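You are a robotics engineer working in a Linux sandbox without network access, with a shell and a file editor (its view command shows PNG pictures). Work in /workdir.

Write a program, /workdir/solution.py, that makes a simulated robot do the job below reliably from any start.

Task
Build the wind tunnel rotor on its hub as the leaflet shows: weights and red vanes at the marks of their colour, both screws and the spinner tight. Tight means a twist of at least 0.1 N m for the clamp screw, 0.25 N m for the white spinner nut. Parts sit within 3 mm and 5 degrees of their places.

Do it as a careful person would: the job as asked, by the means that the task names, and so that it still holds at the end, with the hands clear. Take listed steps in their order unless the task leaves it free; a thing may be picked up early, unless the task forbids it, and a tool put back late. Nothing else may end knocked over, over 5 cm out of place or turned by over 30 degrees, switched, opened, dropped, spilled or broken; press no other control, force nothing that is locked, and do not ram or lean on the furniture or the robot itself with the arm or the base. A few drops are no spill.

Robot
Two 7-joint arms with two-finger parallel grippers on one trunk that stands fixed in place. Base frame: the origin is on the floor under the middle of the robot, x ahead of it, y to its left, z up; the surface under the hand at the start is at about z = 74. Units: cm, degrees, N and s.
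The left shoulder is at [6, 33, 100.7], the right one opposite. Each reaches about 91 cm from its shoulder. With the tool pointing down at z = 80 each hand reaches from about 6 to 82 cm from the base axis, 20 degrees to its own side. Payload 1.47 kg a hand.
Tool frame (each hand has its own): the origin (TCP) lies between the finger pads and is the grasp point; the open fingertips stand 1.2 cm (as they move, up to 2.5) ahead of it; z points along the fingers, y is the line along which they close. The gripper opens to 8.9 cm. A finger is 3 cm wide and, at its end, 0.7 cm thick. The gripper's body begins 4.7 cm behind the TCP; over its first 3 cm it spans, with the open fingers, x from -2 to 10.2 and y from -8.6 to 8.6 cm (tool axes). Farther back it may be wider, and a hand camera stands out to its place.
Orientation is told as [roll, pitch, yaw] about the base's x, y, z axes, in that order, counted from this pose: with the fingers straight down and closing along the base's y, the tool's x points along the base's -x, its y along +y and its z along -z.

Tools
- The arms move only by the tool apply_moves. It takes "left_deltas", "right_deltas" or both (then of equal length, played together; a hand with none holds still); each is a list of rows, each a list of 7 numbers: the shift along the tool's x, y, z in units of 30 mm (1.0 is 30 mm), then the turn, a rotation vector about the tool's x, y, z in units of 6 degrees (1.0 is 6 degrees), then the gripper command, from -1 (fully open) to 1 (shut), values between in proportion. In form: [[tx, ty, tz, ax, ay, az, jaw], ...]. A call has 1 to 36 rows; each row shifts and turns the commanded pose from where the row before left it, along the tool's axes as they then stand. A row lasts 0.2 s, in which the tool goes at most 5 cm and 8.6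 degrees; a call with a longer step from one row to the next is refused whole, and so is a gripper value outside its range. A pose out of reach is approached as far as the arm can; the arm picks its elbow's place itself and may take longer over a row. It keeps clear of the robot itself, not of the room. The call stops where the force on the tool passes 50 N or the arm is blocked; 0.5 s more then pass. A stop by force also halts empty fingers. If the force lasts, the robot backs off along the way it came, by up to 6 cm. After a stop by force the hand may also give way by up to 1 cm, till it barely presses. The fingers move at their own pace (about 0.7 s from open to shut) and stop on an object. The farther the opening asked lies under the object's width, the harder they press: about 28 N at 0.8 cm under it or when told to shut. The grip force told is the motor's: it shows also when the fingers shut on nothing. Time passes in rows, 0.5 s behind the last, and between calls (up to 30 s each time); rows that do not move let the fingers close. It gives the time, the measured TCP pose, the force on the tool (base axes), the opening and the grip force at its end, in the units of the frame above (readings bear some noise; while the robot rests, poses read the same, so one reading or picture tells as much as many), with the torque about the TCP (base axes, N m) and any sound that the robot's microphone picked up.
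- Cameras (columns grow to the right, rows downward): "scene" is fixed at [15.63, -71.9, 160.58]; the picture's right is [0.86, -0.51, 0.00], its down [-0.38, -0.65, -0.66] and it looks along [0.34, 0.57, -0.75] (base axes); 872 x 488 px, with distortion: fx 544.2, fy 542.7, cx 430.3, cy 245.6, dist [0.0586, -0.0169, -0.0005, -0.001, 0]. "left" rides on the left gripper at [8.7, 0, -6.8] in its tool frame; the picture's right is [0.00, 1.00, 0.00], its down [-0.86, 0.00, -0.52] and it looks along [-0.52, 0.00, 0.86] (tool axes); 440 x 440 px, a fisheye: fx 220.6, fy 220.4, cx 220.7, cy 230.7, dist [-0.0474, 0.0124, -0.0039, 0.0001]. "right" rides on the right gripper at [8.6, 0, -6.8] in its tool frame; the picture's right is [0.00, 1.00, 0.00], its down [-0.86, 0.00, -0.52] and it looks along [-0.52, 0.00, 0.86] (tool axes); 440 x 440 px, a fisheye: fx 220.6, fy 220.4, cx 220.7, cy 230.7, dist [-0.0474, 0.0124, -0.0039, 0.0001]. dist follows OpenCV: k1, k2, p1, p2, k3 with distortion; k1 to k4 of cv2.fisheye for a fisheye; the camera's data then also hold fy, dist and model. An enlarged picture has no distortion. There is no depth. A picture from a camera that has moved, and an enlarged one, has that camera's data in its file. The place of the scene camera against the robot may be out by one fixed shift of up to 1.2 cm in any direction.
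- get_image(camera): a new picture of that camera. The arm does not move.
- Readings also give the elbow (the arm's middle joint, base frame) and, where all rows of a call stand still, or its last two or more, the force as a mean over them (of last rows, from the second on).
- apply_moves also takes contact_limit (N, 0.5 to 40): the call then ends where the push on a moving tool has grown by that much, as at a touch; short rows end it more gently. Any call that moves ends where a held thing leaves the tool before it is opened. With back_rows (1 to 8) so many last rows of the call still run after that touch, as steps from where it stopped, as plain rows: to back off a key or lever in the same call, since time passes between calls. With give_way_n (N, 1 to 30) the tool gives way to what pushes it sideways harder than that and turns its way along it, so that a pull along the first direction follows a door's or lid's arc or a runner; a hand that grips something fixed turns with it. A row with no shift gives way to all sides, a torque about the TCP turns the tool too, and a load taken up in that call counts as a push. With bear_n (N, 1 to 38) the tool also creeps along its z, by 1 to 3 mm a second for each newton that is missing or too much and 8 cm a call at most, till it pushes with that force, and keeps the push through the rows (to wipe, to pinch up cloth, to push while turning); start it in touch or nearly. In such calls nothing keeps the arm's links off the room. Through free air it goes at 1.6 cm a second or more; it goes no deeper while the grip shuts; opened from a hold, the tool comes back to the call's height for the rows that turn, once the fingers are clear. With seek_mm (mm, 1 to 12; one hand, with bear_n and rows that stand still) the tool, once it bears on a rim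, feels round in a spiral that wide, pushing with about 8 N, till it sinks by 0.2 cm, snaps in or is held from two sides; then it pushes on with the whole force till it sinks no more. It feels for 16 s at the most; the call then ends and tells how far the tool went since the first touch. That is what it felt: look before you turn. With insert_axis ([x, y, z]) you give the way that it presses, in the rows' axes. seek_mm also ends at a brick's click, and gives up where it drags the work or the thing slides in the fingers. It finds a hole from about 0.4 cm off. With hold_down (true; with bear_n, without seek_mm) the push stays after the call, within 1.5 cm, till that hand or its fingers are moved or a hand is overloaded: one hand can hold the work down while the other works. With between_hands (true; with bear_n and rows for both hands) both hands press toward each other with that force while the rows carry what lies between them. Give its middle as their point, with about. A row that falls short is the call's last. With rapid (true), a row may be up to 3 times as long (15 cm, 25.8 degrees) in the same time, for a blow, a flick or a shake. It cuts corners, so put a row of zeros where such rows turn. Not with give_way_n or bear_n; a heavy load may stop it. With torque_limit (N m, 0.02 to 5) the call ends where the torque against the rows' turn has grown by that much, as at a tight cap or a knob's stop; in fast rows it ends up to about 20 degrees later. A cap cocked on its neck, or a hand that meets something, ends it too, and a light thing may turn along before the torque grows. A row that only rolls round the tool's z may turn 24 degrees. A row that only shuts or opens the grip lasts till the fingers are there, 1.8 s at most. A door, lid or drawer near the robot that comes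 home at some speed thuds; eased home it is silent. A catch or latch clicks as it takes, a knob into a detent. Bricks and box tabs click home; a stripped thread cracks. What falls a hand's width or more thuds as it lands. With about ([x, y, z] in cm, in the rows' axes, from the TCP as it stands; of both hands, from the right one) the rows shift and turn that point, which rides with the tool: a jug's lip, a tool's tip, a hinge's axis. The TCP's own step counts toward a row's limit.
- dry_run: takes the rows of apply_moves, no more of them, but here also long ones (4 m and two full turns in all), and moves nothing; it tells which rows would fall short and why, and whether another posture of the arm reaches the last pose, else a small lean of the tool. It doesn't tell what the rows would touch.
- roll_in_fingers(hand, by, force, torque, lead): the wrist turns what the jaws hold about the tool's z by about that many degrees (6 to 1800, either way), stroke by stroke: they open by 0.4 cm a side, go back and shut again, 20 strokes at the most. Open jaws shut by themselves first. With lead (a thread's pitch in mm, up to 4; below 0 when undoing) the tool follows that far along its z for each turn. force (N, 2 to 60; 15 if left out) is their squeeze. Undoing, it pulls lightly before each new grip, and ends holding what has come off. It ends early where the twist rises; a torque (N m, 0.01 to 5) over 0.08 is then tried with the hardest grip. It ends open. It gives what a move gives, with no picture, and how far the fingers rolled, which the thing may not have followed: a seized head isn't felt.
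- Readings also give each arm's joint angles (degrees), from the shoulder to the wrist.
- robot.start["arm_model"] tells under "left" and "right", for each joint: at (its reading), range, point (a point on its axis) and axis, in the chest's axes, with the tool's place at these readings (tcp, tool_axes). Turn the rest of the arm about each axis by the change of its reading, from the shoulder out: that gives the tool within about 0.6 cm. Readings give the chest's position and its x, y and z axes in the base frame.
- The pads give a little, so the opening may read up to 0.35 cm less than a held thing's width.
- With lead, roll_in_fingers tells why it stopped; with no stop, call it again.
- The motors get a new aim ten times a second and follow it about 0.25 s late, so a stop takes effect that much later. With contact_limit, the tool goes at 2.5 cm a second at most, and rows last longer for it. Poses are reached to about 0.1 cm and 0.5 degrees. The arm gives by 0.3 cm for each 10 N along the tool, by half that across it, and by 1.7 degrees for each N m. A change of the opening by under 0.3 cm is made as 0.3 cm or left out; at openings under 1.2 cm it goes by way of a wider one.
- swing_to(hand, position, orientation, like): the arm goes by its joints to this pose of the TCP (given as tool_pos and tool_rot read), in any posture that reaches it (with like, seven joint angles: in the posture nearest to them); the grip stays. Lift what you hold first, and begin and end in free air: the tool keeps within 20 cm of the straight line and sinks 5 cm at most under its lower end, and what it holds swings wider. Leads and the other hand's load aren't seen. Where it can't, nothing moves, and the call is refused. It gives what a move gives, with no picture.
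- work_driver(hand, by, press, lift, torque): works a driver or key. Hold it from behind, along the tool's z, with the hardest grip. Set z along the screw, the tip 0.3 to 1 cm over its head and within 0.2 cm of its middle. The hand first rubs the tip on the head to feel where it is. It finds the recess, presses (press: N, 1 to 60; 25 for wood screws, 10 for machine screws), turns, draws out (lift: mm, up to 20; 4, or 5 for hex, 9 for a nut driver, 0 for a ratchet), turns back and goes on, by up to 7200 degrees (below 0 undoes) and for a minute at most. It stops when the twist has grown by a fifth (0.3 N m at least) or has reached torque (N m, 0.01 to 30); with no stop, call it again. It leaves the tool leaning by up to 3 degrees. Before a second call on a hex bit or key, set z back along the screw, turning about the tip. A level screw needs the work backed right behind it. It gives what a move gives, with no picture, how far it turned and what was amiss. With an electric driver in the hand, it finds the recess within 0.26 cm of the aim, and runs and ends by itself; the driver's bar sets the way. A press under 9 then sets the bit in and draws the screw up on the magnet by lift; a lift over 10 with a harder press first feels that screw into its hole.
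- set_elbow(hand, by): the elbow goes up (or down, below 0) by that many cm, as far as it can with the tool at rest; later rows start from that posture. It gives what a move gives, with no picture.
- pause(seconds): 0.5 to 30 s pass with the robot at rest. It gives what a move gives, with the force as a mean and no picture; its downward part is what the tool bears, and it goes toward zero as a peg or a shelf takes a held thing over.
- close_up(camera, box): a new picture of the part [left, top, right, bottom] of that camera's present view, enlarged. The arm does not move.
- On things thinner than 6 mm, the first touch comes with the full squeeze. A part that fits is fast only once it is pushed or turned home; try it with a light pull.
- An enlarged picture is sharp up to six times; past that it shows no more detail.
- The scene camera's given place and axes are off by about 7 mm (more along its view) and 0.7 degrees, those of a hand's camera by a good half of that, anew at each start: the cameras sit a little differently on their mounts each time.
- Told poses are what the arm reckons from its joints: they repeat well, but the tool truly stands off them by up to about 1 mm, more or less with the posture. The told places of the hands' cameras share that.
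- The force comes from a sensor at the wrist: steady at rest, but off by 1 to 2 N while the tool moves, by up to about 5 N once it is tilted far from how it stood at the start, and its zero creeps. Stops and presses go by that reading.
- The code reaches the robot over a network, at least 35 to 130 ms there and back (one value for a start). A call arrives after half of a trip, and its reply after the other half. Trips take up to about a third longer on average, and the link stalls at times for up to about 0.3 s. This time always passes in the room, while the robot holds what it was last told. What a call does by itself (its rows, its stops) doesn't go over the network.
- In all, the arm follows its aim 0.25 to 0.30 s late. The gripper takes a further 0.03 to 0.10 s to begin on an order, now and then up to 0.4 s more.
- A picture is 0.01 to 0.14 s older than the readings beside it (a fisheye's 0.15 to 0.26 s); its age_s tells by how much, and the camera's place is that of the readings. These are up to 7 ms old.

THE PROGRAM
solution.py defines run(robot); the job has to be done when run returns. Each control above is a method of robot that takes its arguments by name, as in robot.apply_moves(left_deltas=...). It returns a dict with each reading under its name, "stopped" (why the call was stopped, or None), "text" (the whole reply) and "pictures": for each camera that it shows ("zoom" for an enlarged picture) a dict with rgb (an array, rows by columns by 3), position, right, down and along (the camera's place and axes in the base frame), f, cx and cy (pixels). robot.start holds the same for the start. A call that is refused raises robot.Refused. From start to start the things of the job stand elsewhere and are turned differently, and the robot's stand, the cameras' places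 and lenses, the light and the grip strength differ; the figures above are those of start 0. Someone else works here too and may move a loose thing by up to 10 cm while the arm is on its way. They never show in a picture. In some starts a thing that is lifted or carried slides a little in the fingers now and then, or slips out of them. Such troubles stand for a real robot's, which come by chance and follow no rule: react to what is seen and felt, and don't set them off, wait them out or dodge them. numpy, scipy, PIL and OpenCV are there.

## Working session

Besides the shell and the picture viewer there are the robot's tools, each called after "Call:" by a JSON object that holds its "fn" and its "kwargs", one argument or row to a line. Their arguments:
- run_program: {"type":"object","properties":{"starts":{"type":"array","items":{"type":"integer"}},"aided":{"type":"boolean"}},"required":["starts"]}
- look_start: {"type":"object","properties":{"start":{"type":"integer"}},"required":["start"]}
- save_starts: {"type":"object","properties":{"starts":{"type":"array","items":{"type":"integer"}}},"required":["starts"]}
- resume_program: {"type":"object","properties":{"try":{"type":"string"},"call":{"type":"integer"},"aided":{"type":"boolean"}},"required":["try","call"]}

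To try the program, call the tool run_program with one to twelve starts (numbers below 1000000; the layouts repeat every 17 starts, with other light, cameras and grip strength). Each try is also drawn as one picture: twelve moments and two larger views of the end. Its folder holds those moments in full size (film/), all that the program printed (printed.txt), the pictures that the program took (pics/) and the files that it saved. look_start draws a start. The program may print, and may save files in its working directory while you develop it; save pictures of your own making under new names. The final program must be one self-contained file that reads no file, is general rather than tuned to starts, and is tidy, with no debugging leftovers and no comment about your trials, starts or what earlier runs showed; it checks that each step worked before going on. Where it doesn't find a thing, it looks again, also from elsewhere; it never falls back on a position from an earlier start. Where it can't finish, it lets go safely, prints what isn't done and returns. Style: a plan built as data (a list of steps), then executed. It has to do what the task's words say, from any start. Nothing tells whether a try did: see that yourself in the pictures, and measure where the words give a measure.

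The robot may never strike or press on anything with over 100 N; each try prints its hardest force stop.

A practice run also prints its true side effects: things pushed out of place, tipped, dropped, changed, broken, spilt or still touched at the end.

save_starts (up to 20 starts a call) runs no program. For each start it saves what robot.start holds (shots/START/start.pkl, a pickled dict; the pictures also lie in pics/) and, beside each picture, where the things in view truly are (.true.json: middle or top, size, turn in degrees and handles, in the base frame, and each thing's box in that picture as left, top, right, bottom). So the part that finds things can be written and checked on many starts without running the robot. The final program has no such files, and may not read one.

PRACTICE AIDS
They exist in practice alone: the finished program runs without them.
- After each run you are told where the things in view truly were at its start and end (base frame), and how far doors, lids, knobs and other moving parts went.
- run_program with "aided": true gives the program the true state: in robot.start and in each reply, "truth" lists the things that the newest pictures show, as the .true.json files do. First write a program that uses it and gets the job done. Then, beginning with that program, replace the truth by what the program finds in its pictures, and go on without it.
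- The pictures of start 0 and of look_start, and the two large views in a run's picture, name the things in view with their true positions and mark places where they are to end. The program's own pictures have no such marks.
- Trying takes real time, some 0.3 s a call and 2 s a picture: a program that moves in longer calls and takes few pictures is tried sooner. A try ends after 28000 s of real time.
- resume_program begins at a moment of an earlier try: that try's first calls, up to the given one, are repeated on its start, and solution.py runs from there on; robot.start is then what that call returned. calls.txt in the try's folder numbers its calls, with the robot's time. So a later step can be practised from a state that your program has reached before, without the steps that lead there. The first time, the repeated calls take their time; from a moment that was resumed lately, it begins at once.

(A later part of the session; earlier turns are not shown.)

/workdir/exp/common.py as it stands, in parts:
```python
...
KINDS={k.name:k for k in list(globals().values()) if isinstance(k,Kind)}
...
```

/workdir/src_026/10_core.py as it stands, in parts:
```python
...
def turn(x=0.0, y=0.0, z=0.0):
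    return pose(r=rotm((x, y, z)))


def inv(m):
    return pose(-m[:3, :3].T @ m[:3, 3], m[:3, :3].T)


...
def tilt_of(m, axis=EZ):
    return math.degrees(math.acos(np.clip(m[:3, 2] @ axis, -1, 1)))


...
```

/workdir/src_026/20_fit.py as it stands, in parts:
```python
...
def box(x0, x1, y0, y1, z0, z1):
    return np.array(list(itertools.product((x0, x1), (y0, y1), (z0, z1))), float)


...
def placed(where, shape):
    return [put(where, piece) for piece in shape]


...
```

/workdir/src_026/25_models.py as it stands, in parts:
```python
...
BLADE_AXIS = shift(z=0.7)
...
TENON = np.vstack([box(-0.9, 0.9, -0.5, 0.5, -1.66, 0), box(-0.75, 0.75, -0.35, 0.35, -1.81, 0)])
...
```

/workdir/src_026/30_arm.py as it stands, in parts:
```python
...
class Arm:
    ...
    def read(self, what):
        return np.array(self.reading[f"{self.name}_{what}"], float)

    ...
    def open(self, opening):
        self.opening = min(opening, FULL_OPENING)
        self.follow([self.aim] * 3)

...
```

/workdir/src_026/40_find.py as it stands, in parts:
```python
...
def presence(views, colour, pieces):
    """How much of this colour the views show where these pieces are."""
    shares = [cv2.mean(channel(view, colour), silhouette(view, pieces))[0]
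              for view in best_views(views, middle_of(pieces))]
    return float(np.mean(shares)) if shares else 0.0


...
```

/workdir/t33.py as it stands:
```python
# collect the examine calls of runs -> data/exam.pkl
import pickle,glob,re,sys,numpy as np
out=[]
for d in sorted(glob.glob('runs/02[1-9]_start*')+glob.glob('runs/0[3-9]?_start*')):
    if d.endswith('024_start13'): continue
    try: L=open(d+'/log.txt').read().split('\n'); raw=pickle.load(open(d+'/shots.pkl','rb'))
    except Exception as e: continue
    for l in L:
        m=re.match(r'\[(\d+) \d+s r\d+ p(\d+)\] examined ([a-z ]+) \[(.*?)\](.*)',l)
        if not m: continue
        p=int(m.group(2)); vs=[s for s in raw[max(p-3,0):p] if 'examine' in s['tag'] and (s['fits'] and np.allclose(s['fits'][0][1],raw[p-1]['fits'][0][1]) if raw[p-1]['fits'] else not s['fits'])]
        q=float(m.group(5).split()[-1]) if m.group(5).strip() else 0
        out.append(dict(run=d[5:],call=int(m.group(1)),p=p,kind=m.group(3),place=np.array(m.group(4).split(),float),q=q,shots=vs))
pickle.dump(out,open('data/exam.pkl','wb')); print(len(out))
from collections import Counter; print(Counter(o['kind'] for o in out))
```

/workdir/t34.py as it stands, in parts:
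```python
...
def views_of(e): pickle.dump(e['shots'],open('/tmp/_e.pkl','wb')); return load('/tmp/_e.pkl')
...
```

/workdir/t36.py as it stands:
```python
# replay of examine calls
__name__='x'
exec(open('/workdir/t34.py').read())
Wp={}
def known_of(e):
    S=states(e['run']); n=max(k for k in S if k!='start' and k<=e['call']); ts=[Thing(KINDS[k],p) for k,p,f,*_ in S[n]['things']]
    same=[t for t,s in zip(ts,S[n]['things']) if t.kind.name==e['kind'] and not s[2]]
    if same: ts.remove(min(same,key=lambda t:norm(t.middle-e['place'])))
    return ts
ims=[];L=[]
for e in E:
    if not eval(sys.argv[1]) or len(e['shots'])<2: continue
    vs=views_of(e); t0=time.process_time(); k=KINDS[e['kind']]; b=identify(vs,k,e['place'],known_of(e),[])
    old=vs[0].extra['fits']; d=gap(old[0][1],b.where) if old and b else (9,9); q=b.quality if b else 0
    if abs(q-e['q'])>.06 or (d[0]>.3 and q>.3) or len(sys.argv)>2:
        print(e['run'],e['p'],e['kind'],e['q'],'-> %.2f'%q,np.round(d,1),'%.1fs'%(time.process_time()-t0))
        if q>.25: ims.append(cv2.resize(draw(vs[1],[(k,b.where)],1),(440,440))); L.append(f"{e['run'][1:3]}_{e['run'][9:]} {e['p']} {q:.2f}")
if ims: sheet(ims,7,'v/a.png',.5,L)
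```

```bash
cd /workdir && cat t34.py | head -20; python3 t33.py; cat > t43.py <<'E'
__name__='x'
import sys; sys.argv=['x','False']
exec(open('/workdir/t36.py').read())
for e in E:
    if 'vane' not in e['kind'] or len(e['shots'])<2 or e['q']<.3: continue
    vs=views_of(e); k=KINDS[e['kind']]; w=vs[0].extra['fits'][0][1]
    ten=[TENON[TENON[:,2]<-1], ]
    tip=[box(-.8,.8,-.4,.4,-1.7,-.9)]
    p=[presence([v],k.colour,placed(w,tip)) for v in vs]
    f=w@BLADE_AXIS@turn(x=180)@inv(BLADE_AXIS); p2=[presence([v],k.colour,placed(f,tip)) for v in vs]
    if np.mean(p)<.8 or e['q']<.72: print(e['run'],e['p'],e['kind'],e['q'],round(tilt_of(w)),np.round(p,2),np.round(p2,2))
E
python3 t43.py
```

```text
exec(open('dev.py').read())
E=pickle.load(open('data/exam.pkl','rb'))
def views_of(e): pickle.dump(e['shots'],open('/tmp/_e.pkl','wb')); return load('/tmp/_e.pkl')
def grain0(view,pieces):
    s=view.scale(middle_of(pieces)); light=np.log(tints(view)[3]+.1)
    inside=cv2.erode(silhouette(view,pieces),np.ones((int(.25*s),)*2))
    d=np.abs(cv2.GaussianBlur(light,(0,0),.012*s)-cv2.GaussianBlur(light,(0,0),.05*s))
    return np.percentile(d[inside>0],60) if inside.any() else 0
if __name__=='__main__':
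  for e in E:
    if e['kind'] not in sys.argv[1:] or not e['shots'] or not e['shots'][0]['fits']: continue
    vs=views_of(e); k,w=vs[0].extra['fits'][0]; t=Thing(KINDS[k],w)
    print(e['run'],e['p'],np.round(t.middle,1),round(tilt_of(w)),e['q'],np.round([100*grain0(v,t.pieces) for v in vs],1))
361
Counter({'black vane': 115, 'screw': 68, 'clamp disc': 63, 'driver': 34, 'red vane': 33, 'brass weight': 16, 'dowel pin': 11, 'spinner': 8, 'yellow ring': 5, 'green ring': 5, 'blue weight': 3})
021_start10 72 black vane 0.7 76 [0.99 0.99 1.  ] [0.36 0.38 0.  ]
021_start12 69 black vane 0.5 69 [0.99 0.99 0.97] [0.28 0.   0.  ]
024_start1 72 black vane 0.74 9 [0.99 0.6  0.  ] [0.45 0.6  0.39]
024_start1 77 black vane 0.72 9 [0.99 0.6  0.  ] [0.49 0.6  0.37]
024_start1 80 black vane 0.67 9 [0.99 0.6  0.  ] [0.46 0.6  0.39]
024_start11 74 red vane 0.67 76 [0.99 1.   0.87] [0.12 0.   0.  ]
024_start11 96 black vane 0.64 76 [0.89 0.95 0.75] [0.03 0.   0.  ]
024_start16 104 black vane 0.43 20 [0.35 1.   0.13] [0.49 1.   0.68]
024_start7 117 black vane 0.72 18 [0.61 0.99 0.72] [0.35 1.   0.65]
024_start8 104 black vane 0.69 76 [1.   0.97 0.87] [0. 0. 0.]
025_start18 120 black vane 0.7 9 [1.   0.44 0.99] [0.36 0.43 0.33]
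025_start18 163 black vane 0.7 172 [0.91 0.82 0.94] [0.9  0.94 0.4 ]
025_start22 82 red vane 0.41 120 [0.62 0.99 1.  ] [0.   0.   0.69]
025_start22 86 red vane 0.44 92 [0. 0. 0.] [0.95 1.   1.  ]
025_start22 129 black vane 0.74 18 [0.74 0.92 0.26] [0.45 0.95 0.95]
025_start29 72 black vane 0.7 74 [1.   0.99 0.96] [0.17 0.   0.  ]
025_start31 159 black vane 0.47 90 [0.04 0.   0.02] [0.98 0.99 1.  ]
025_start31 164 black vane 0.5 90 [0.05 0.   0.  ] [0.98 1.   1.  ]
025_start31 169 black vane 0.48 90 [0.05 0.   0.  ] [0.98 1.   1.  ]
025_start31 174 black vane 0.49 90 [0.06 0.   0.  ] [0.98 1.   1.  ]
025_start31 179 black vane 0.49 90 [0.05 0.   0.  ] [0.98 1.   1.  ]
025_start31 184 black vane 0.49 90 [0.06 0.   0.  ] [0.98 1.   1.  ]
026_start33 124 black vane 0.57 95 [0.59 0.94 0.84] [0. 0. 0.]
026_start33 132 black vane 0.7 18 [0.75 1.   0.02] [0.73 1.   0.38]
026_start35 74 black vane 0.57 9 [0.99 0.64 0.98] [0.45 0.63 0.37]
026_start37 122 black vane 0.66 14 [0.98 0.88 0.88] [0.48 0.89 0.46]
026_start39 99 black vane 0.68 162 [0.34 0.99 0.96] [0.61 0.98 0.23]
026_start39 104 black vane 0.73 18 [0.59 0.98 0.26] [0.38 1.   0.94]
```

```bash
cd /workdir && ls && cat mk.sh build.sh && wc -l src/*.py && diff -r src src_026 | head -200
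```

```text
__pycache__
an.py
ba0.pkl
ba0.py
base0.py
build.sh
data
dev.py
e1.py
ed.py
exp
fitshape.py
fv.py
lg.sh
meas.py
meas2.py
mk.sh
mm.sh
mock.py
mont.py
mos2.py
mosaic.py
o1.txt
o2.txt
pics
pk.py
runs
sh.py
shots
solution.py
src
src_020
src_021
src_024
src_025
src_026
src_old
start0
t1.py
t10.py
t11.py
t12.py
t13.py
t14.py
t15.py
t16.py
t17.py
t2.py
t20.py
t21.py
t22.py
t23.py
t24.py
t25.py
t26.py
t27.py
t28.py
t29.py
t3.py
t30.py
t31.py
t32.py
t33.py
t34.py
t35.py
t36.py
t37.py
t38.py
t39.py
t4.py
t40.py
t41.py
t42.py
t43.py
t5.py
t6.py
t7.py
t7.sh
t8.py
t9.py
top.py
v
#!/bin/bash
# mk.sh [RESUME] [STOP] [MAXT] [exp]
cd /workdir; e=${4:-full}
r=None; s=None; [ -n "$1" ] && r="'$1'"; [ -n "$2" ] && s="'$2'"
sed -i "1s/.*/RESUME=$r; STOP=$s; MAXT=${3:-6}/" exp/$e.py; ./build.sh $e
#!/bin/bash
# build.sh [experiment]  -> solution.py
cd /workdir
if [ -n "$1" ]; then cat src/*.py exp/common.py exp/$1.py > solution.py; else cat src/*.py > solution.py; fi
python3 -m py_compile solution.py && echo built $(wc -l < solution.py)
   235 src/10_core.py
   269 src/20_fit.py
    94 src/25_models.py
   133 src/27_world.py
    66 src/28_kinds.py
   251 src/30_arm.py
   283 src/40_find.py
   121 src/45_grips.py
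   303 src/50_cell.py
   177 src/55_routes.py
   259 src/60_handling.py
   273 src/70_job.py
  2464 total
diff -r src/60_handling.py src_026/60_handling.py
130,136c130,134
<         """The other hand's view of the load. The arm turns the load toward that hand till it can take one."""
<         helper, thing, radius = self.other(arm), arm.load, arm.load.kind.radius
< 
<         def flank(tool):
<             """The side of the fingers that faces the helper, away from the hand's own camera."""
<             return math.copysign(1, tool[1, 1] * helper.side) * tool[:3, 1] - 0.6 * tool[:3, 0]
<         for share in (0.2, 0.6, 1.0, None):
---
>         """The other hand's view of the load. The arm turns toward that hand till it can take one."""
>         helper, thing, radius, shoulder = self.other(arm), arm.load, arm.load.kind.radius, pose(arm.chain.shoulder)
>         for _ in range(5):
>             axes = arm.aim[:3, :3]
>             side = axes[:, 1] * np.sign(axes[:, 1] @ (helper.chain.shoulder - thing.middle)) - 0.6 * axes[:, 0]
138c136
<             for view in self.look(helper, target, slant(heading(flank(arm.aim)), 25), max(22, 14 + 1.5 * radius),
---
>             for view in self.look(helper, target, slant(heading(side), 25), max(22, 14 + 1.5 * radius),
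142,147c140,141
<             if share is None:
<                 raise Trouble(f"the {helper.name} camera gets no view of the {thing.kind.name}")
<             nearer = pose(target + share * np.r_[MIDDLE - target[:2], 0])
<             turned = max((nearer @ turn(z=angle) @ pose(-target) @ arm.aim for angle in range(-90, 91, 15)),
<                          key=lambda tool: (arm.posture(tool) is not None, flank(tool)[1] * helper.side))
<             raised = [moved(turned, rise * EZ) for rise in range(0, 26, 2)]
---
>             nearer = shoulder @ turn(z=-13 * arm.side) @ inv(shoulder) @ moved(arm.aim, ray(arm.bearing(target), -4))
>             raised = [moved(nearer, rise * EZ) for rise in range(0, 26, 2)]
148a143
>         raise Trouble(f"the {helper.name} camera gets no view of the {thing.kind.name}")
diff -r src/70_job.py src_026/70_job.py
110,111c110
<         across = (head @ arm.grip.tool)[:3, 1] * (1, 1, 0)
<         outward = math.copysign(1, across @ (head - arm.hub)[:3, 3]) * unit(across)
---
>         outward = unit((head - arm.hub)[:3, 3] * (1, 1, 0))
154,157c153
<         """Gives the spinner its first half turn under a light push, and tries it with a light pull."""
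<         _, arm, grip, where = self.bring(kind, seat)
<         where = min((where @ like for like in ROUND), key=lambda start: sum(
<             arm.posture(start @ grip.tool @ turn(z=angle)) is None for angle in range(0, 181, 30)))
---
>         _, arm, _, where = self.bring(kind, seat)
159,162d154
<         arm.follow([arm.aim] * 3 + line(arm.aim, arm.aim @ turn(z=170)), bear_n=4)
<         arm.aim = arm.pose
<         if arm.feel(moved(arm.aim, 0.8 * EZ), 6, 0.2) < 0.5:
<             raise Trouble("the spinner has not caught its thread")
164d155
<         self.let_go(arm)
165a157,158
>         self.roll(arm, 540)
>         self.let_go(arm)
167c160
<     def roll(self, arm, spinner):
---
>     def roll(self, arm, by):
169c162,163
<         report = arm.call("roll_in_fingers", by=1800, lead=1.5, torque=SPINNER_TWIST)
---
>         arm.load = None
>         report = arm.call("roll_in_fingers", by=by, lead=1.5, torque=SPINNER_TWIST)
171,173d164
<         if arm.width < 5:
<             spinner.fitted = spinner.sure = False
<             raise Lost("the spinner is not on its thread")
182c173
<         goal = self.as_reckoned(arm, moved(where, -0.2 * EZ)) @ grip.tool
---
>         goal = self.as_reckoned(arm, moved(where, -0.3 * EZ)) @ grip.tool
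185c176
<         tight = arm.feel(goal, step=0.5) < 0.35 and any(self.roll(arm, spinner) for _ in range(6))
---
>         tight = arm.feel(goal, step=0.5) < 0.35 and any(self.roll(arm, 1800) for _ in range(6))
```

```bash
cd /workdir && cat src/70_job.py
```

```text
# ----------------------------------------------------------------- the job

SCREW_SET, BIT_HOME = 1.22, 1.83        # above the hub: a loose screw's foot, the bit's tip in a tight one
SPINNER_SET, SPINNER_HOME = 7.5, 6.6    # the spinner's foot on the end of its thread, and when it is tight
SCREW_TWIST, SPINNER_TWIST = 0.3, 0.4   # N m
# How the fingertips are put on top of a part to feel its height and to press it home.
TOUCHES = {kind: from_above(top, opening, 0, (0,) if kind.round else SQUARE, (0, -20, 20)) for kind, top, opening in (
    (BLUE_WEIGHT, 2.8, 0), (BRASS_WEIGHT, 2.8, 0), (DOWEL, 4.4, 0), (RED_VANE, 1.38, 0), (BLACK_VANE, 1.38, 0),
    (CLAMP, 2.1, 2.4), (YELLOW, 1.8, 3.0), (GREEN, 1.3, 3.0), (NUT, 5.6, 0))}


def is_home(height):
    """Whether a part is in its seat, by how far above its due height its top is felt."""
    return -0.5 < height < 0.25


def is_in(thing, seat):
    """Whether a part is so far in its seat that it needs pressing at the most."""
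    off, play = (thing.where - seat)[:3, 3], {DOWEL: 1.3, CLAMP_SCREW: 0.7}.get(thing.kind, 0.25)
    return norm(off[:2]) < 0.25 and abs(off[2]) < play and tilt_of(thing.where) < 5


class Job(Handler):
    """The steps of the build."""

    def part_at(self, kind, seat):
        return next((t for t in self.things if t.fitted and t.kind is kind and gap(t.where, seat)[0] < 1.5), None)

    def as_reckoned(self, arm, where):
        """A pose at the hub, as this arm has to be told it."""
        return arm.hub @ inv(self.hub) @ where

    def next_part(self, kind, seat):
        """The loose thing of this kind that is nearest to the seat. Looks for one if none is known."""
        for searching in (False, True):
            if searching:
                self.take_stock()
            for thing in sorted(self.loose(kind), key=lambda t: (t.shut_in, norm(t.middle - seat[:3, 3]))):
                thing = thing if thing.sure else self.make_sure(thing, seat)
                if thing:
                    return thing
        thing = self.pick_out(kind, self.survey)
        if not thing:
            raise Lost(f"no {kind.name} is to be seen")
        self.things.append(thing)
        return thing

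    def clear_the_way(self, vane, seat):
        """Moves aside the parts that this vane's blade would shut in."""
        blade = Thing(vane.kind, seat)
        for thing in self.neighbours(blade, 15):
            if thing is not vane and not self.is_handy(thing, blade) \
                    and (thing in self.neighbours(blade, 8) or self.is_handy(thing)):
                self.put_aside(thing)

    def bring(self, kind, seat):
        """Gets a thing of this kind into a hand that can fit it. Returns the stance to fit it in."""
        for _ in range(4):
            thing = self.next_part(kind, seat)
            if kind in VANES:
                self.clear_the_way(thing, seat)
            route = self.route(thing, seat)
            if route:
                return self.carry(thing, route)
            if kind is DRIVER or not (self.put_aside(thing, seat) or any(map(self.put_aside, self.neighbours(thing, 8)))):
                thing.shut_in, thing.sure = True, False
        raise Trouble(f"there is no way to bring the {kind.name} to its place")

    def height_of(self, arm, thing, seat, press):
        """Feels how far a part stands above its seat, after pressing it down if that is asked."""
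        stance = next(filter(None, (self.stance(a, thing, seat, grip) for grip in sorted(
            TOUCHES[thing.kind], key=lambda g: g.cost) for a in (arm, self.other(arm)))), None)
        if not stance:
            raise Trouble(f"the top of the {thing.kind.name} is out of reach")
        arm, goal = stance.arm, self.as_reckoned(stance.arm, stance.where) @ stance.grip.tool
        arm.opening = stance.grip.width
        self.travel(arm, moved(goal, 2.5 * EZ), 0.15)
        height = arm.sink(goal[2, 3])
        trace("height", thing.kind.name, height)
        for _ in range(2 if press else 0):
            if height > 0.12:
                arm.push(goal[2, 3] - 0.05, 42)
                height = arm.sink(goal[2, 3])
                trace("pressed", height)
        self.let_go(arm)
        return height

    def fit_part(self, kind, seat):
        thing, arm = self.next_part(kind, seat), self.arms[1]
        if not is_in(thing, seat):
            _, arm, _, where = self.bring(kind, seat)
            thing = arm.load
            self.insert(arm, self.as_reckoned(arm, where))
            self.let_go(arm)
        thing.where = seat.copy()
        if kind is CLAMP_SCREW:
            if not thing.sure and self.sight(arm, thing, within=0.3) is None:
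                raise Lost("the screw is not to be made out in its hole")
        else:
            height = self.height_of(arm, thing, seat, True)
            if not is_home(height):
                thing.where, thing.sure = moved(seat, height * EZ), height > 0
                raise Trouble(f"the top of the {kind.name} is {height:.1f} cm off its height")
        thing.fitted = True

    def aim_driver(self, arm, screw, head):
        """Sets the bit over a screw's head. A touch on the disc beside it tells how far the bit stands out."""
        across = (head @ arm.grip.tool)[:3, 1] * (1, 1, 0)
        outward = math.copysign(1, across @ (head - arm.hub)[:3, 3]) * unit(across)
        beside = moved(head, 1.6 * outward + (POST_HEIGHT + DISC_THICKNESS + arm.hub[2, 3] - head[2, 3]) * EZ)
        self.hover(arm, moved(beside, 3.5 * EZ))
        arm.move(moved(beside, 2 * EZ) @ arm.grip.tool)
        longer = arm.feel(moved(beside, -1.5 * EZ) @ arm.grip.tool, 3, 0.3) - 1.5
        trace("bit", longer)
        if longer < -1.3:
            raise Trouble("the bit does not reach the disc")
        arm.grip = replace(arm.grip, tool=shift(z=longer) @ arm.grip.tool)
        arm.move(moved(head, 1.6 * outward + 0.7 * EZ) @ arm.grip.tool, 1.0)
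        view = arm.close_up([head[:3, 3], arm.load.where[:3, 3]], 2.0)
        tip, _ = fit([view], [([BIT_TIP], "any")], view.tool @ inv(arm.grip.tool), (0.2, 0.2, 0, 0, 0, 0), 0.25, 0.4)
        where, share = fit([view], [(SCREW[1:], "any")], moved(head, -(SHANK + HEAD) * EZ), (0.1, 0.1, 0, 0, 0, 0), 0.2)
        trace("aim", (tip - view.tool @ inv(arm.grip.tool))[:2, 3], (where - head)[:2, 3], share)
        note([view], DRIVER, tip)
        note([view], CLAMP_SCREW, where)
        if share < 0.25:
            screw.fitted = screw.sure = False
            raise Lost("the screw is not in its hole")
        arm.grip = replace(arm.grip, tool=inv(tip) @ view.tool)
        arm.move(pose(put(where, (0, 0, SHANK + HEAD + 0.7)), head[:3, :3]) @ arm.grip.tool, 1.0, 0.06)

    def tighten_screw(self, kind, seat):
        screw, head = self.part_at(kind, seat), seat @ shift(z=SHANK + HEAD)
        stance = next((self.stance(arm, arm.load, head, arm.grip) for arm in self.arms if arm.load), None)
        if not stance:
            self.free_hands()
            stance = self.bring(DRIVER, head)
        arm = stance.arm
        self.aim_driver(arm, screw, self.as_reckoned(arm, stance.where))
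        for _ in range(3):
            report = arm.call("work_driver", by=3600, press=10, lift=4, torque=SCREW_TWIST)
            height = arm.load.where[2, 3] - arm.hub[2, 3] - BIT_HOME
            trace("driven", height)
            screw.tight = "twist" in report and abs(height) < 0.3
            if screw.tight or arm.reading["stopped"]:
                break
        self.lift(arm)
        if not screw.tight:
            screw.fitted, screw.sure = height > -0.4, False
            raise Trouble(f"the screw is not tight; the bit ended {height:.1f} cm above its depth")

    def start_spinner(self, kind, seat):
        """Gives the spinner its first half turn under a light push, and tries it with a light pull."""
        _, arm, grip, where = self.bring(kind, seat)
        where = min((where @ like for like in ROUND), key=lambda start: sum(
            arm.posture(start @ grip.tool @ turn(z=angle)) is None for angle in range(0, 181, 30)))
        self.insert(arm, self.as_reckoned(arm, where))
        arm.follow([arm.aim] * 3 + line(arm.aim, arm.aim @ turn(z=170)), bear_n=4)
        arm.aim = arm.pose
        if arm.feel(moved(arm.aim, 0.8 * EZ), 6, 0.2) < 0.5:
            raise Trouble("the spinner has not caught its thread")
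        spinner = arm.load
        self.let_go(arm)
        spinner.where, spinner.fitted = seat.copy(), True

    def roll(self, arm, spinner):
        """Turns the spinner down its thread. Tells whether it has come tight."""
        report = arm.call("roll_in_fingers", by=1800, lead=1.5, torque=SPINNER_TWIST)
        arm.opening = arm.width
        if arm.width < 5:
            spinner.fitted = spinner.sure = False
            raise Lost("the spinner is not on its thread")
        return "torque asked for" in report

    def tighten_spinner(self, kind, seat):
        spinner = self.part_at(kind, seat)
        stances = self.stances(spinner, spinner.where, GRIPS[kind][0])
        if not stances:
            raise Trouble("the spinner is out of reach")
        _, arm, grip, where = stances[0]
        goal = self.as_reckoned(arm, moved(where, -0.2 * EZ)) @ grip.tool
        arm.opening = grip.width + grip.play
        self.travel(arm, goal @ shift(z=-HOVER), 0.1)
        tight = arm.feel(goal, step=0.5) < 0.35 and any(self.roll(arm, spinner) for _ in range(6))
        self.let_go(arm)
        height = self.height_of(arm, spinner, moved(seat, (SPINNER_HOME - SPINNER_SET) * EZ), False)
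        spinner.tight = tight and is_home(height)
        if not spinner.tight:
            raise Trouble(f"the spinner is not tight; its top is {height:.1f} cm off its height")

    def is_fitted(self, kind, seat):
        return bool(self.part_at(kind, seat))

    def is_tight(self, kind, seat):
        return self.is_fitted(kind, seat) and self.part_at(kind, seat).tight

    def put_back(self, kind, seat):
        self.free_hands()

    def is_back(self, kind, seat):
        return not any(arm.load for arm in self.arms)


Step = namedtuple("Step", "name action check kind seat")


def make_plan(hub, blue_holes):
    """The steps in the leaflet's order, with their seats in the base frame."""
    def fitting(kind, seats):
        return [Step(f"fit {kind.name} {i + 1}", Job.fit_part, Job.is_fitted, kind, hub @ seat)
                for i, seat in enumerate(seats)]
    holes = [pose(ring - 1.6 * EZ) for ring in HUB_RINGS]
    screws = [pose(post + SCREW_SET * EZ) for post in POSTS]
    return [
        *fitting(BLUE_WEIGHT, [holes[k] for k in range(4) if k in blue_holes]),
        *fitting(BRASS_WEIGHT, [holes[k] for k in range(4) if k not in blue_holes]),
        *fitting(DOWEL, [pose(hole - 1.6 * EZ) for hole in PIN_HOLES]),
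        *fitting(RED_VANE, SOCKETS[::4]),
        *fitting(BLACK_VANE, SOCKETS[1:4] + SOCKETS[5:]),
        *fitting(CLAMP, [turn(z=67.5) @ shift(z=POST_HEIGHT)]),
        *fitting(CLAMP_SCREW, screws),
        *(Step(f"tighten screw {i + 1}", Job.tighten_screw, Job.is_tight, CLAMP_SCREW, hub @ seat)
          for i, seat in enumerate(screws)),
        Step("put the driver back", Job.put_back, Job.is_back, DRIVER, None),
        *fitting(YELLOW, [shift(z=3.5)]),
        *fitting(GREEN, [shift(z=5.3)]),
        Step("start the spinner on its thread", Job.start_spinner, Job.is_fitted, NUT, hub @ shift(z=SPINNER_SET)),
        Step("tighten the spinner", Job.tighten_spinner, Job.is_tight, NUT, hub @ shift(z=SPINNER_SET)),
    ]


def attempt(robot, name, action, *arguments):
    """Runs an action and tells whether it went through."""
    try:
        action(*arguments)
    except (Trouble, robot.Refused) as trouble:
        print(f"{name}: {trouble}")
        trace("TROUBLE", name, trouble)
        return False
    return True


def execute(robot, job, plan):
    """Works at the first step that is not done till all are done, or till one has failed too often."""
    tries = Counter()
    while True:
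        step = next((s for s in plan if not s.check(job, s.kind, s.seat)), None)
        if not step or tries[step.name] >= 10:
            return
        tries[step.name] += 1
        if tries[step.name] % 4 == 0:
            attempt(robot, "look over the bench again", job.take_stock)
        trace("STEP", step.name)
        if attempt(robot, step.name, step.action, job, step.kind, step.seat):
            job.failures.clear()
        elif not any(attempt(robot, "free the hands", job.free_hands) for _ in range(4)):
            return


def run(robot):
    job = Job(robot)
    job.unfold()
    if not any(attempt(robot, "look over the bench", job.take_stock) for _ in range(3)):
        print("Not done: the whole build, as the hub was not found.")
        return
    plan = make_plan(job.hub, job.blue_holes)
    execute(robot, job, plan)
    for arm in job.arms:
        attempt(robot, "let go", job.give_up_load, arm)
        attempt(robot, "clear the hands", job.park, arm)
    left = [step.name for step in plan if not step.check(job, step.kind, step.seat)]
    print("Not done: " + ", ".join(left) if left else "The rotor is built.")
```

```bash
cd /workdir && cat src/10_core.py src/20_fit.py
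```

```text
import contextlib
import functools
import itertools
import math
from collections import Counter, namedtuple
from dataclasses import dataclass, replace

import cv2
import numpy as np
from scipy import ndimage
from scipy.optimize import least_squares
from scipy.spatial import ConvexHull
from scipy.spatial.transform import Rotation

# ---------------------------------------------------------------- geometry
# Lengths are in cm, angles in degrees. A pose is a 4 x 4 matrix.

DOWN = np.diag([-1.0, 1.0, -1.0])      # the tool's axes at orientation [0, 0, 0]
EX, EY, EZ = np.eye(3)


def unit(v):
    v = np.asarray(v, float)
    return v / max(np.linalg.norm(v), 1e-12)


def norm(v):
    return float(np.linalg.norm(v))


def wrap(angle, period=360.0):
    return (angle + period / 2) % period - period / 2


def heading(v):
    return math.degrees(math.atan2(v[1], v[0]))


def ray(angle, length=1.0):
    a = math.radians(angle)
    return np.array([math.cos(a) * length, math.sin(a) * length, 0.0])


def rotm(rotvec):
    """The matrix of a rotation vector given in degrees."""
    return cv2.Rodrigues(np.radians(np.asarray(rotvec, float)))[0]


def rotv(matrix):
    return Rotation.from_matrix(matrix[:3, :3]).as_rotvec(degrees=True)


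def pose(p=(0, 0, 0), r=None):
    m = np.eye(4)
    m[:3, 3] = p
    if r is not None:
        m[:3, :3] = r
    return m


def shift(x=0.0, y=0.0, z=0.0):
    return pose((x, y, z))


def turn(x=0.0, y=0.0, z=0.0):
    return pose(r=rotm((x, y, z)))


def inv(m):
    return pose(-m[:3, :3].T @ m[:3, 3], m[:3, :3].T)


def put(m, points):
    return np.asarray(points, float) @ m[:3, :3].T + m[:3, 3]


def moved(m, step):
    return pose(m[:3, 3] + step, m[:3, :3])


def at_height(m, z):
    return pose((m[0, 3], m[1, 3], z), m[:3, :3])


def upright(p, yaw):
    """The tool pointing straight down; its camera stands on the side yaw + 180."""
    return pose(p, rotm((0, 0, yaw)) @ DOWN)


def tilt_of(m, axis=EZ):
    return math.degrees(math.acos(np.clip(m[:3, 2] @ axis, -1, 1)))


def yaw_of(m):
    return heading(m[:3, 0])


def align(a, b):
    """The smallest rotation that takes direction a to direction b."""
    a, b = unit(a), unit(b)
    axis = np.cross(a, b)
    return rotm(unit(axis) * math.degrees(math.atan2(norm(axis), a @ b)))


def gap(a, b):
    """Distance and angle between two poses."""
    return norm(a[:3, 3] - b[:3, 3]), norm(rotv(a[:3, :3].T @ b[:3, :3]))


def between(a, b, share):
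    return pose(a[:3, 3] * (1 - share) + b[:3, 3] * share, a[:3, :3] @ rotm(rotv(inv(a) @ b) * share))


class Trouble(Exception):
    """A step did not work out."""


class Lost(Trouble):
    """A thing is not where it was taken to be."""


# -------------------------------------------------------------- kinematics

class Chain:
    """An arm's joints, for judging reach and for choosing which way to turn the wrist."""

    def __init__(self, model, chest):
        self.at = np.array(model["at"], float)
        self.limits = np.array(model["range"], float)
        self.points = put(chest, model["point"])
        self.axes = np.array([unit(chest[:3, :3] @ a) for a in model["axis"]])
        axes = Rotation.from_matrix(np.array(model["tool_axes"]).T).as_matrix()
        self.tool = chest @ pose(model["tcp"], axes)
        self.shoulder = self.points[0]
        self.sense = self.axes[0][2]

    def forward(self, q):
        """The tool's pose, and a point and the axis of each joint."""
        r, t = np.eye(3), np.zeros(3)
        points, axes = np.empty((7, 3)), np.empty((7, 3))
        for i in range(7):
            points[i], axes[i] = r @ self.points[i] + t, r @ self.axes[i]
            r = rotm(axes[i] * (q[i] - self.at[i])) @ r
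            t = points[i] - r @ self.points[i]
        return pose(t, r) @ self.tool, points, axes

    def may_reach(self, goal):
        return norm(put(goal, (0, 0, -20)) - self.shoulder) < 74

    def toward(self, q, goal, wish=np.zeros(7), free=True):
        """Joint angles that bring the tool nearer to the goal, and how far it was from there.

        The free joints turn as little as can be, but for that part of the wish that leaves the tool at rest.
        """
        now, points, axes = self.forward(q)
        error = np.r_[(goal[:3, 3] - now[:3, 3]) / 30, np.radians(rotv(goal[:3, :3] @ now[:3, :3].T))]
        jac = np.vstack([np.cross(axes, now[:3, 3] - points).T / 30, axes.T]) * free
        change = wish + jac.T @ np.linalg.solve(jac @ jac.T + 2e-4 * np.eye(6), np.degrees(error) - jac @ wish)
        q = q + change * min(1.0, 25 / max(np.abs(change).max(), 1e-9))
        q[3] = np.clip(q[3], 26.0, 172.0)      # the elbow, between stretched and folded
        return q, norm(error)

    def track(self, q, path):
        """The joint angles at each pose of a path on which the arm sets out with these."""
        for where in path:
            for _ in range(4):
                wanted, _ = self.toward(q, where)
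                q = np.clip(wanted, *self.limits.T)
                q, error = self.toward(q, where, free=q == wanted)
                if error < 0.02:
                    break
            yield q

    def solve(self, goal, margin=6.0):
        """Joint angles for this pose with the elbow up, or None if it is out of easy reach."""
        if not self.may_reach(goal):
            return None
        q = np.array([self.sense * heading(put(goal, (0, 0, -20)) - self.shoulder), 10, 0, 95, 0, 70, 0], float)
        now, _, axes = self.forward(q)
        q[6] = heading(now[:3, :3].T @ align(goal[:3, 2], now[:3, 2]) @ goal[:3, 0]) * np.sign(axes[6] @ now[:3, 2])
        for step in range(39):
            q, error = self.toward(q, goal, q * (0, 0, -0.5, 0, -0.075, 0, 0) * (step < 11))
            if step > 11 and error < 1e-3:
                q[6] = wrap(q[6])
                inside = (q[:6] > self.limits[:6, 0] + margin) & (q[:6] < self.limits[:6, 1] - margin)
                return q if inside.all() and q[3] < 168 else None
        return None

    def forearm(self, q):
        """The forearm's pose: its origin is in the wrist, z points to the elbow, and the wrist bends about y."""
        _, points, axes = self.forward(q)
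        back = -self.sense * axes[4]
        return pose(points[5], np.column_stack([np.cross(axes[5], back), axes[5], back]))


# ----------------------------------------------------------------- cameras

class View:
    """An enlarged picture with the place and the lens of its camera."""

    def __init__(self, picture, fix=None):
        self.rgb = picture["rgb"]
        axes = np.column_stack([picture["right"], picture["down"], picture["along"]])
        self.told = pose(picture["position"], Rotation.from_matrix(axes).as_matrix())
        self.f = np.array([picture["f"], picture.get("fy", picture["f"])], float)
        self.centre = np.array([picture["cx"], picture["cy"]], float)
        self.size = np.array(self.rgb.shape[1::-1])
        self.balance = np.ones(3, np.float32)
        self.fingers = []
        self.correct(np.eye(4) if fix is None else fix)

    def correct(self, fix):
        self.pose = self.told @ fix
        self.eye = self.pose[:3, 3]

    def project(self, points, camera=None):
        camera = self.pose if camera is None else camera
        c = (np.asarray(points, float) - camera[:3, 3]) @ camera[:3, :3]
        return c[..., :2] / np.maximum(c[..., 2:], 0.3) * self.f + self.centre

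    def rays(self, pixels):
        xy = (np.asarray(pixels, float) - self.centre) / self.f
        c = np.concatenate([xy, np.ones_like(xy[..., :1])], -1) @ self.pose[:3, :3].T
        return c / np.linalg.norm(c, axis=-1, keepdims=True)

    def at_height(self, pixels, z):
        d = self.rays(pixels)
        return self.eye + d * (z - self.eye[2]) / np.minimum(d[..., 2:], -1e-3)

    def scale(self, point):
        """Pixels per cm at a point."""
        return self.f[0] / max((point - self.eye) @ self.pose[:3, 2], 2.0)

    def shows(self, pixels, border=0):
        return ((pixels >= border) & (pixels <= self.size - 1 - border)).all(-1)


# ------------------------------------------------------------------ shapes
# A shape is a list of convex pieces, each given by its corners.

def box(x0, x1, y0, y1, z0, z1):
    return np.array(list(itertools.product((x0, x1), (y0, y1), (z0, z1))), float)


def soft_box(x0, x1, y0, y1, z0, z1, edge):
    """A box with rounded edges."""
    ball = np.array([unit(v) for v in itertools.product((-1, 0, 1), repeat=3) if any(v)])
    core = box(x0 + edge, x1 - edge, y0 + edge, y1 - edge, z0 + edge, z1 - edge)
    outward = np.sign(core - core.mean(0))
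    return np.vstack([c + edge * ball[(ball * s >= 0).all(1)] for c, s in zip(core, outward)])


def lathe(*profile, sides=32):
    """A body of revolution about z, from (radius, z) pairs."""
    circle = np.array([ray(360 * k / sides) for k in range(sides)])
    return np.vstack([circle * r + z * EZ for r, z in profile])


def hull_of(pixels):
    return cv2.convexHull(pixels.astype(np.float32), returnPoints=False)[:, 0]


def depth_inside(polygon, pixels):
    """How far each pixel lies inside a convex polygon; below 0 outside."""
    edges = np.roll(polygon, -1, 0) - polygon
    out = np.c_[edges[:, 1], -edges[:, 0]] / np.maximum(np.linalg.norm(edges, axis=1), 1e-9)[:, None]
    return ((polygon * out).sum(1) - pixels @ out.T).min(1)


def silhouette(view, pieces, scale=1.0):
    """The mask of these pieces (in the base frame) in a view."""
    mask = np.zeros(np.round(view.size[::-1] * scale).astype(int), np.uint8)
    for piece in pieces:
        pixels = np.clip((view.project(piece) + 0.5) * scale - 0.5, -4000, 4000)
        cv2.fillConvexPoly(mask, np.round(pixels[hull_of(pixels)] * 16).astype(np.int32), 1, shift=4)
    return mask


def placed(where, shape):
    return [put(where, piece) for piece in shape]


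def outline(view, shape, where, spacing):
    """Points on a shape's outline (in its own frame) and their outward normals in the picture."""
    polygons, points, normals, owner = [], [], [], []
    for i, piece in enumerate(shape):
        pixels = view.project(put(where, piece))
        ring = hull_of(pixels)
        polygons.append(pixels[ring])
        ring = np.r_[ring, ring[0]]
        edges = np.diff(pixels[ring], axis=0)
        lengths = np.maximum(np.linalg.norm(edges, axis=1), 1e-9)
        way = np.r_[0, np.cumsum(lengths)]
        at = np.arange(spacing / 2, way[-1], max(spacing, way[-1] / 600))
        k = np.searchsorted(way, at) - 1
        share = ((at - way[k]) / lengths[k])[:, None]
        points.append(piece[ring[k]] * (1 - share) + piece[ring[k + 1]] * share)
        normals.append(np.c_[edges[k, 1], -edges[k, 0]] / lengths[k, None])
        owner.append(np.full(len(k), i))
    points, normals, owner = np.vstack(points), np.vstack(normals), np.concatenate(owner)
    beside = view.project(put(where, points)) + 1.5 * normals
    free = np.ones(len(points), bool)
    for i, polygon in enumerate(polygons):
        if len(shape) > 1 and len(polygon) > 2:
            free &= (owner == i) | (depth_inside(polygon, beside) < 0)
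    return points[free], normals[free]


def sample(image, pixels):
    pixels = np.asarray(pixels, np.float32)
    grid = pixels if pixels.ndim == 3 else pixels[None]
    values = cv2.remap(image, grid[..., 0], grid[..., 1], cv2.INTER_LINEAR,
                       borderMode=cv2.BORDER_REPLICATE)
    return values if pixels.ndim == 3 else values[0]


# ----------------------------------------------------------------- colours

def ramp(x, low, high):
    return np.clip((x - low) / (high - low), 0, 1)


def white_balance(views):
    """The gains that make the bench grey in these views of one camera."""
    colours = []
    for view in views:
        small = cv2.resize(view.rgb, (110, 110), interpolation=cv2.INTER_AREA).astype(np.float32)
        grey = small.mean(-1)
        even = cv2.morphologyEx(grey, cv2.MORPH_GRADIENT, np.ones((5, 5))) < 0.1 * grey + 1
        colours.append(np.median(small[even & (grey > 0.65 * np.percentile(grey[even], 90))], 0))
    return np.median([c[1] / c for c in colours], 0).astype(np.float32)


# How much a pixel is of each colour, from its redness r and blueness b (logarithms of
# their ratio to green) and from its lightness against the bench's.
COLOURS = {
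    "red": lambda r, b, light: ramp(r, 0.2, 0.75) * ramp(b + 0.3 * r, -0.12, 0.0),
    "orange": lambda r, b, light: ramp(r, 0.3, 0.52) * ramp(b + 0.3 * r, 0.0, -0.1),
    "green": lambda r, b, light: ramp(r, -0.1, -0.42) * ramp(b, 0.05, -0.05),
    "blue": lambda r, b, light: ramp(b - r, 0.3, 0.95),
    "yellow": lambda r, b, light: ramp(b + 1.7 * np.abs(r), -0.02, -0.2) * ramp(light, 0.1, 0.2),
    "wood": lambda r, b, light: (ramp(r - b, 0.1, 0.32) * ramp(r, 0.5, 0.38)
                                 * ramp(b + 1.7 * r, -0.2, -0.05) * ramp(b + 0.3 * r, 0.0, -0.05)),
    "steel": lambda r, b, light: ramp(b - r / 2, 0.025, 0.14) * ramp(b - r, 0.5, 0.35),
    "white": lambda r, b, light: ramp(b - r / 2, 0.02, 0.06) * ramp(b - r, 0.4, 0.3) * ramp(light, 0.45, 0.65),
    "black": lambda r, b, light: (ramp(light - 1.5 * np.clip(b, 0, 0.12), 0.65, 0.25)
                                  * ramp(r - b, 0.3, 0.05) * ramp(b - r, 0.5, 0.3)),
    "vivid": lambda r, b, light: ramp(np.abs(r - b + 0.15), 0.1, 0.9),
    "not bench": lambda r, b, light: 1 - ramp(np.hypot(r, b), 0.11, 0.06) * ramp(light, 0.42, 0.6),
}


@functools.lru_cache(maxsize=3)
def tints(view):
    """A view's balanced picture, with the redness, blueness and lightness of each pixel."""
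    rgb = cv2.GaussianBlur(view.rgb.astype(np.float32), (0, 0), 0.8) * view.balance
    r, g, b = cv2.split(cv2.log(rgb + 12))
    r, b, light = r - g, b - g, sum(cv2.split(rgb)) / 3
    bench = light[(r * r + b * b < 0.04 ** 2) & (light > 70) & (light < 240)]
    level = np.percentile(bench[::7], 60) if len(bench) > 3000 else 170.0
    return rgb, r, b, light / float(level)


@functools.lru_cache(maxsize=48)
def channel(view, name):
    """An image in which things of this colour are high.

    "any" keeps all three colours. "metal" is what glints or is darker than its surroundings.
    "glare" is where a small spot is so bright that it has lost its yellow.
    "clutter" is neither bench nor wood. "print" is where thin dark lines lie close together on a light ground.
    """
    rgb, r, b, light = tints(view)

    def closed(image, cm, operation=cv2.MORPH_CLOSE):
        side = 2 * max(2, int(cm / 2 * view.scale(view.at_height(view.size / 2, BENCH)))) + 1
        return cv2.morphologyEx(image, operation, np.ones((side, side)))
    if name == "any":
        return rgb / 200
    if name == "metal":
        white = COLOURS["white"](r, b, light)
        glint = white - closed(closed(white, 2.5), 2.5, cv2.MORPH_OPEN)
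        return np.maximum(ramp(light / (closed(light, 2) + 0.01), 0.85, 0.6), glint)
    if name == "glare":
        bright = ramp(light / (closed(closed(light, 2.5), 2.5, cv2.MORPH_OPEN) + 0.01), 1.05, 1.12)
        return closed(bright * ramp(b + 1.7 * np.abs(r), -0.2, -0.12), 0.3, cv2.MORPH_DILATE)
    if name == "clutter":
        return COLOURS["not bench"](r, b, light) * (1 - COLOURS["wood"](r, b, light))
    if name == "print":
        ground = closed(light, 0.5)
        lines = ramp(light / (ground + 0.01), 0.94, 0.88) * ramp(ground, 0.45, 0.6) * ramp(np.hypot(r, b), 0.16, 0.1)
        return closed(closed(lines, 5), 5, cv2.MORPH_OPEN)
    return COLOURS[name](r, b, light).astype(np.float32)


# ---------------------------------------------------------- fitting shapes

def edge_strength(view, colour, pixels, normals, offsets):
    """How sharply the colour falls off along each normal, at each offset."""
    profile = sample(channel(view, colour), pixels[:, None] + normals[:, None] * offsets[None, :, None])
    slope = -ndimage.gaussian_filter1d(profile, 1.6, axis=1, order=1) * 8
    return np.linalg.norm(slope, axis=2) if slope.ndim == 3 else slope


def visible_outline(view, shape, where, fingers, hide):
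    spacing = float(np.clip(0.12 * view.scale(where[:3, 3]), 3, 6))
    points, normals = outline(view, shape, where, spacing)
    pixels = view.project(put(where, points))
    keep = view.shows(pixels, 3)
    if keep.any():
        keep &= sample(fingers, pixels) == 0
        for thing in hide:
            keep &= ~thing.hides(put(where, points), view.eye)
    return points[keep], pixels[keep], normals[keep]


def best_shift(view, traces, reach):
    """The shift in the picture, within reach pixels, at which these outlines meet most edges."""
    step = max(1.0, reach / 22)
    line = np.arange(-reach, reach + step / 2, step)
    shifts = np.stack(np.meshgrid(line, line), -1).reshape(-1, 2)
    total = np.zeros(len(shifts))
    thin = max(1, sum(len(t[2]) for t in traces) // 150)
    for colour, _, pixels, normals in traces:
        image = cv2.GaussianBlur(channel(view, colour), (0, 0), step * 0.6)
        at = pixels[::thin, None] + shifts[None]
        across = normals[::thin, None] * (1 + step * 0.7)
        fall = sample(image, at - across) - sample(image, at + across)
        fall = np.linalg.norm(fall, axis=2) if fall.ndim == 3 else fall
        total += np.tanh(np.maximum(fall, 0) / 0.2).sum(0)
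    return shifts[np.argmax(total * (1 - 0.1 * (shifts ** 2).sum(1) / reach ** 2))]


def find_edges(view, colour, pixels, normals, reach):
    """The nearest clear edge along each normal, and whether there is one."""
    offsets = np.arange(-reach - 3, reach + 3.1, 0.5)
    strength = edge_strength(view, colour, pixels, normals, offsets)
    before, here, after = strength[:, 4:-6], strength[:, 5:-5], strength[:, 6:-4]
    offsets = offsets[5:-5]
    merit = np.where((here >= before) & (here >= after), np.sqrt(np.maximum(here, 0)), 0)
    k = np.argmax(merit * np.exp(-0.6 * (offsets / reach) ** 2), 1)
    i = np.arange(len(k))
    bend = np.minimum(before[i, k] - 2 * here[i, k] + after[i, k], -1e-6)
    offset = offsets[k] + 0.25 * np.clip((before[i, k] - after[i, k]) / bend, -1, 1)
    return pixels + normals * offset[:, None], merit[i, k] ** 2 > 0.055


def fit(views, features, guess, freedom, reach=0.3, search=0.0, hide=(), axes=None, arm=None):
    """Moves a model till its outlines lie on the edges in the views.

    features: (shape, colour) pairs. freedom: how far the guess may be off along and about
    the axes (the base's unless given). hide: things that may stand in the way.
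    With arm, the mount of its camera is corrected as well.
    Returns the pose and the share of the outline that was found.
    """
    axes = np.eye(3) if axes is None else axes
    spread = np.r_[freedom, (0.5, 0.5, 0.7, 0.5, 0.5, 0.5) if arm else np.zeros(6)]
    free = np.flatnonzero(spread)
    x = np.zeros(12)
    if arm:
        x[6:] = np.r_[arm.fix[:3, 3], rotv(arm.fix)]
    masks = [cv2.dilate(silhouette(v, v.fingers), np.ones((7, 7), np.uint8)) for v in views]

    def unpack(x):
        where = pose(guess[:3, 3] + axes @ x[:3], rotm(axes @ x[3:6]) @ guess[:3, :3])
        return where, pose(x[6:9], rotm(x[9:]))

    def misses(x, matches):
        where, fix = unpack(x)
        return np.concatenate([
            ((v.project(put(where, points), v.told @ fix if arm else None) - edges) * normals).sum(1) / scale
            for v, scale, points, edges, normals in matches])

    stages = ([search] if search else []) + [reach, reach * 0.7, reach * 0.45, reach * 0.3, 0.06]
    for stage, span in enumerate(stages):
        where, matches, count = unpack(x)[0], [], 0
        for view, mask in zip(views, masks):
            scale = view.scale(where[:3, 3])
            traces = [(colour, *visible_outline(view, shape, where, mask, hide)) for shape, colour in features]
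            traces = [t for t in traces if len(t[1])]
            searching = search and stage == 0 and traces
            offset = best_shift(view, traces, span * scale) if searching else None
            for colour, points, pixels, normals in traces:
                count += len(points)
                if searching:
                    matches.append((view, scale, points, pixels + offset, normals))
                else:
                    edges, ok = find_edges(view, colour, pixels, normals, max(span * scale, 2.0))
                    matches.append((view, scale, points[ok], edges[ok], normals[ok]))
        if sum(len(m[2]) for m in matches) < 6:
            return guess, 0.0
        noise = np.concatenate([np.full(len(m[2]), max(span / 4, 0.025, 0.6 / m[1])) for m in matches])
        for _ in range(3):
            miss = misses(x, matches)
            jac = np.array([(misses(x + 1e-3 * np.eye(12)[k], matches) - miss) / 1e-3 for k in free])
            weight = 0.2 / (noise ** 2 + miss ** 2)
            prior = 1 / spread[free] ** 2
            if len(free):
                x[free] -= np.linalg.solve((jac * weight) @ jac.T + np.diag(prior),
                                           jac @ (weight * miss) + prior * x[free])
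        if arm:
            arm.fix = unpack(x)[1]
            for view in views:
                view.correct(arm.fix)
    return unpack(x)[0], float((np.abs(misses(x, matches)) < 2.4 * noise).sum() / count)
```

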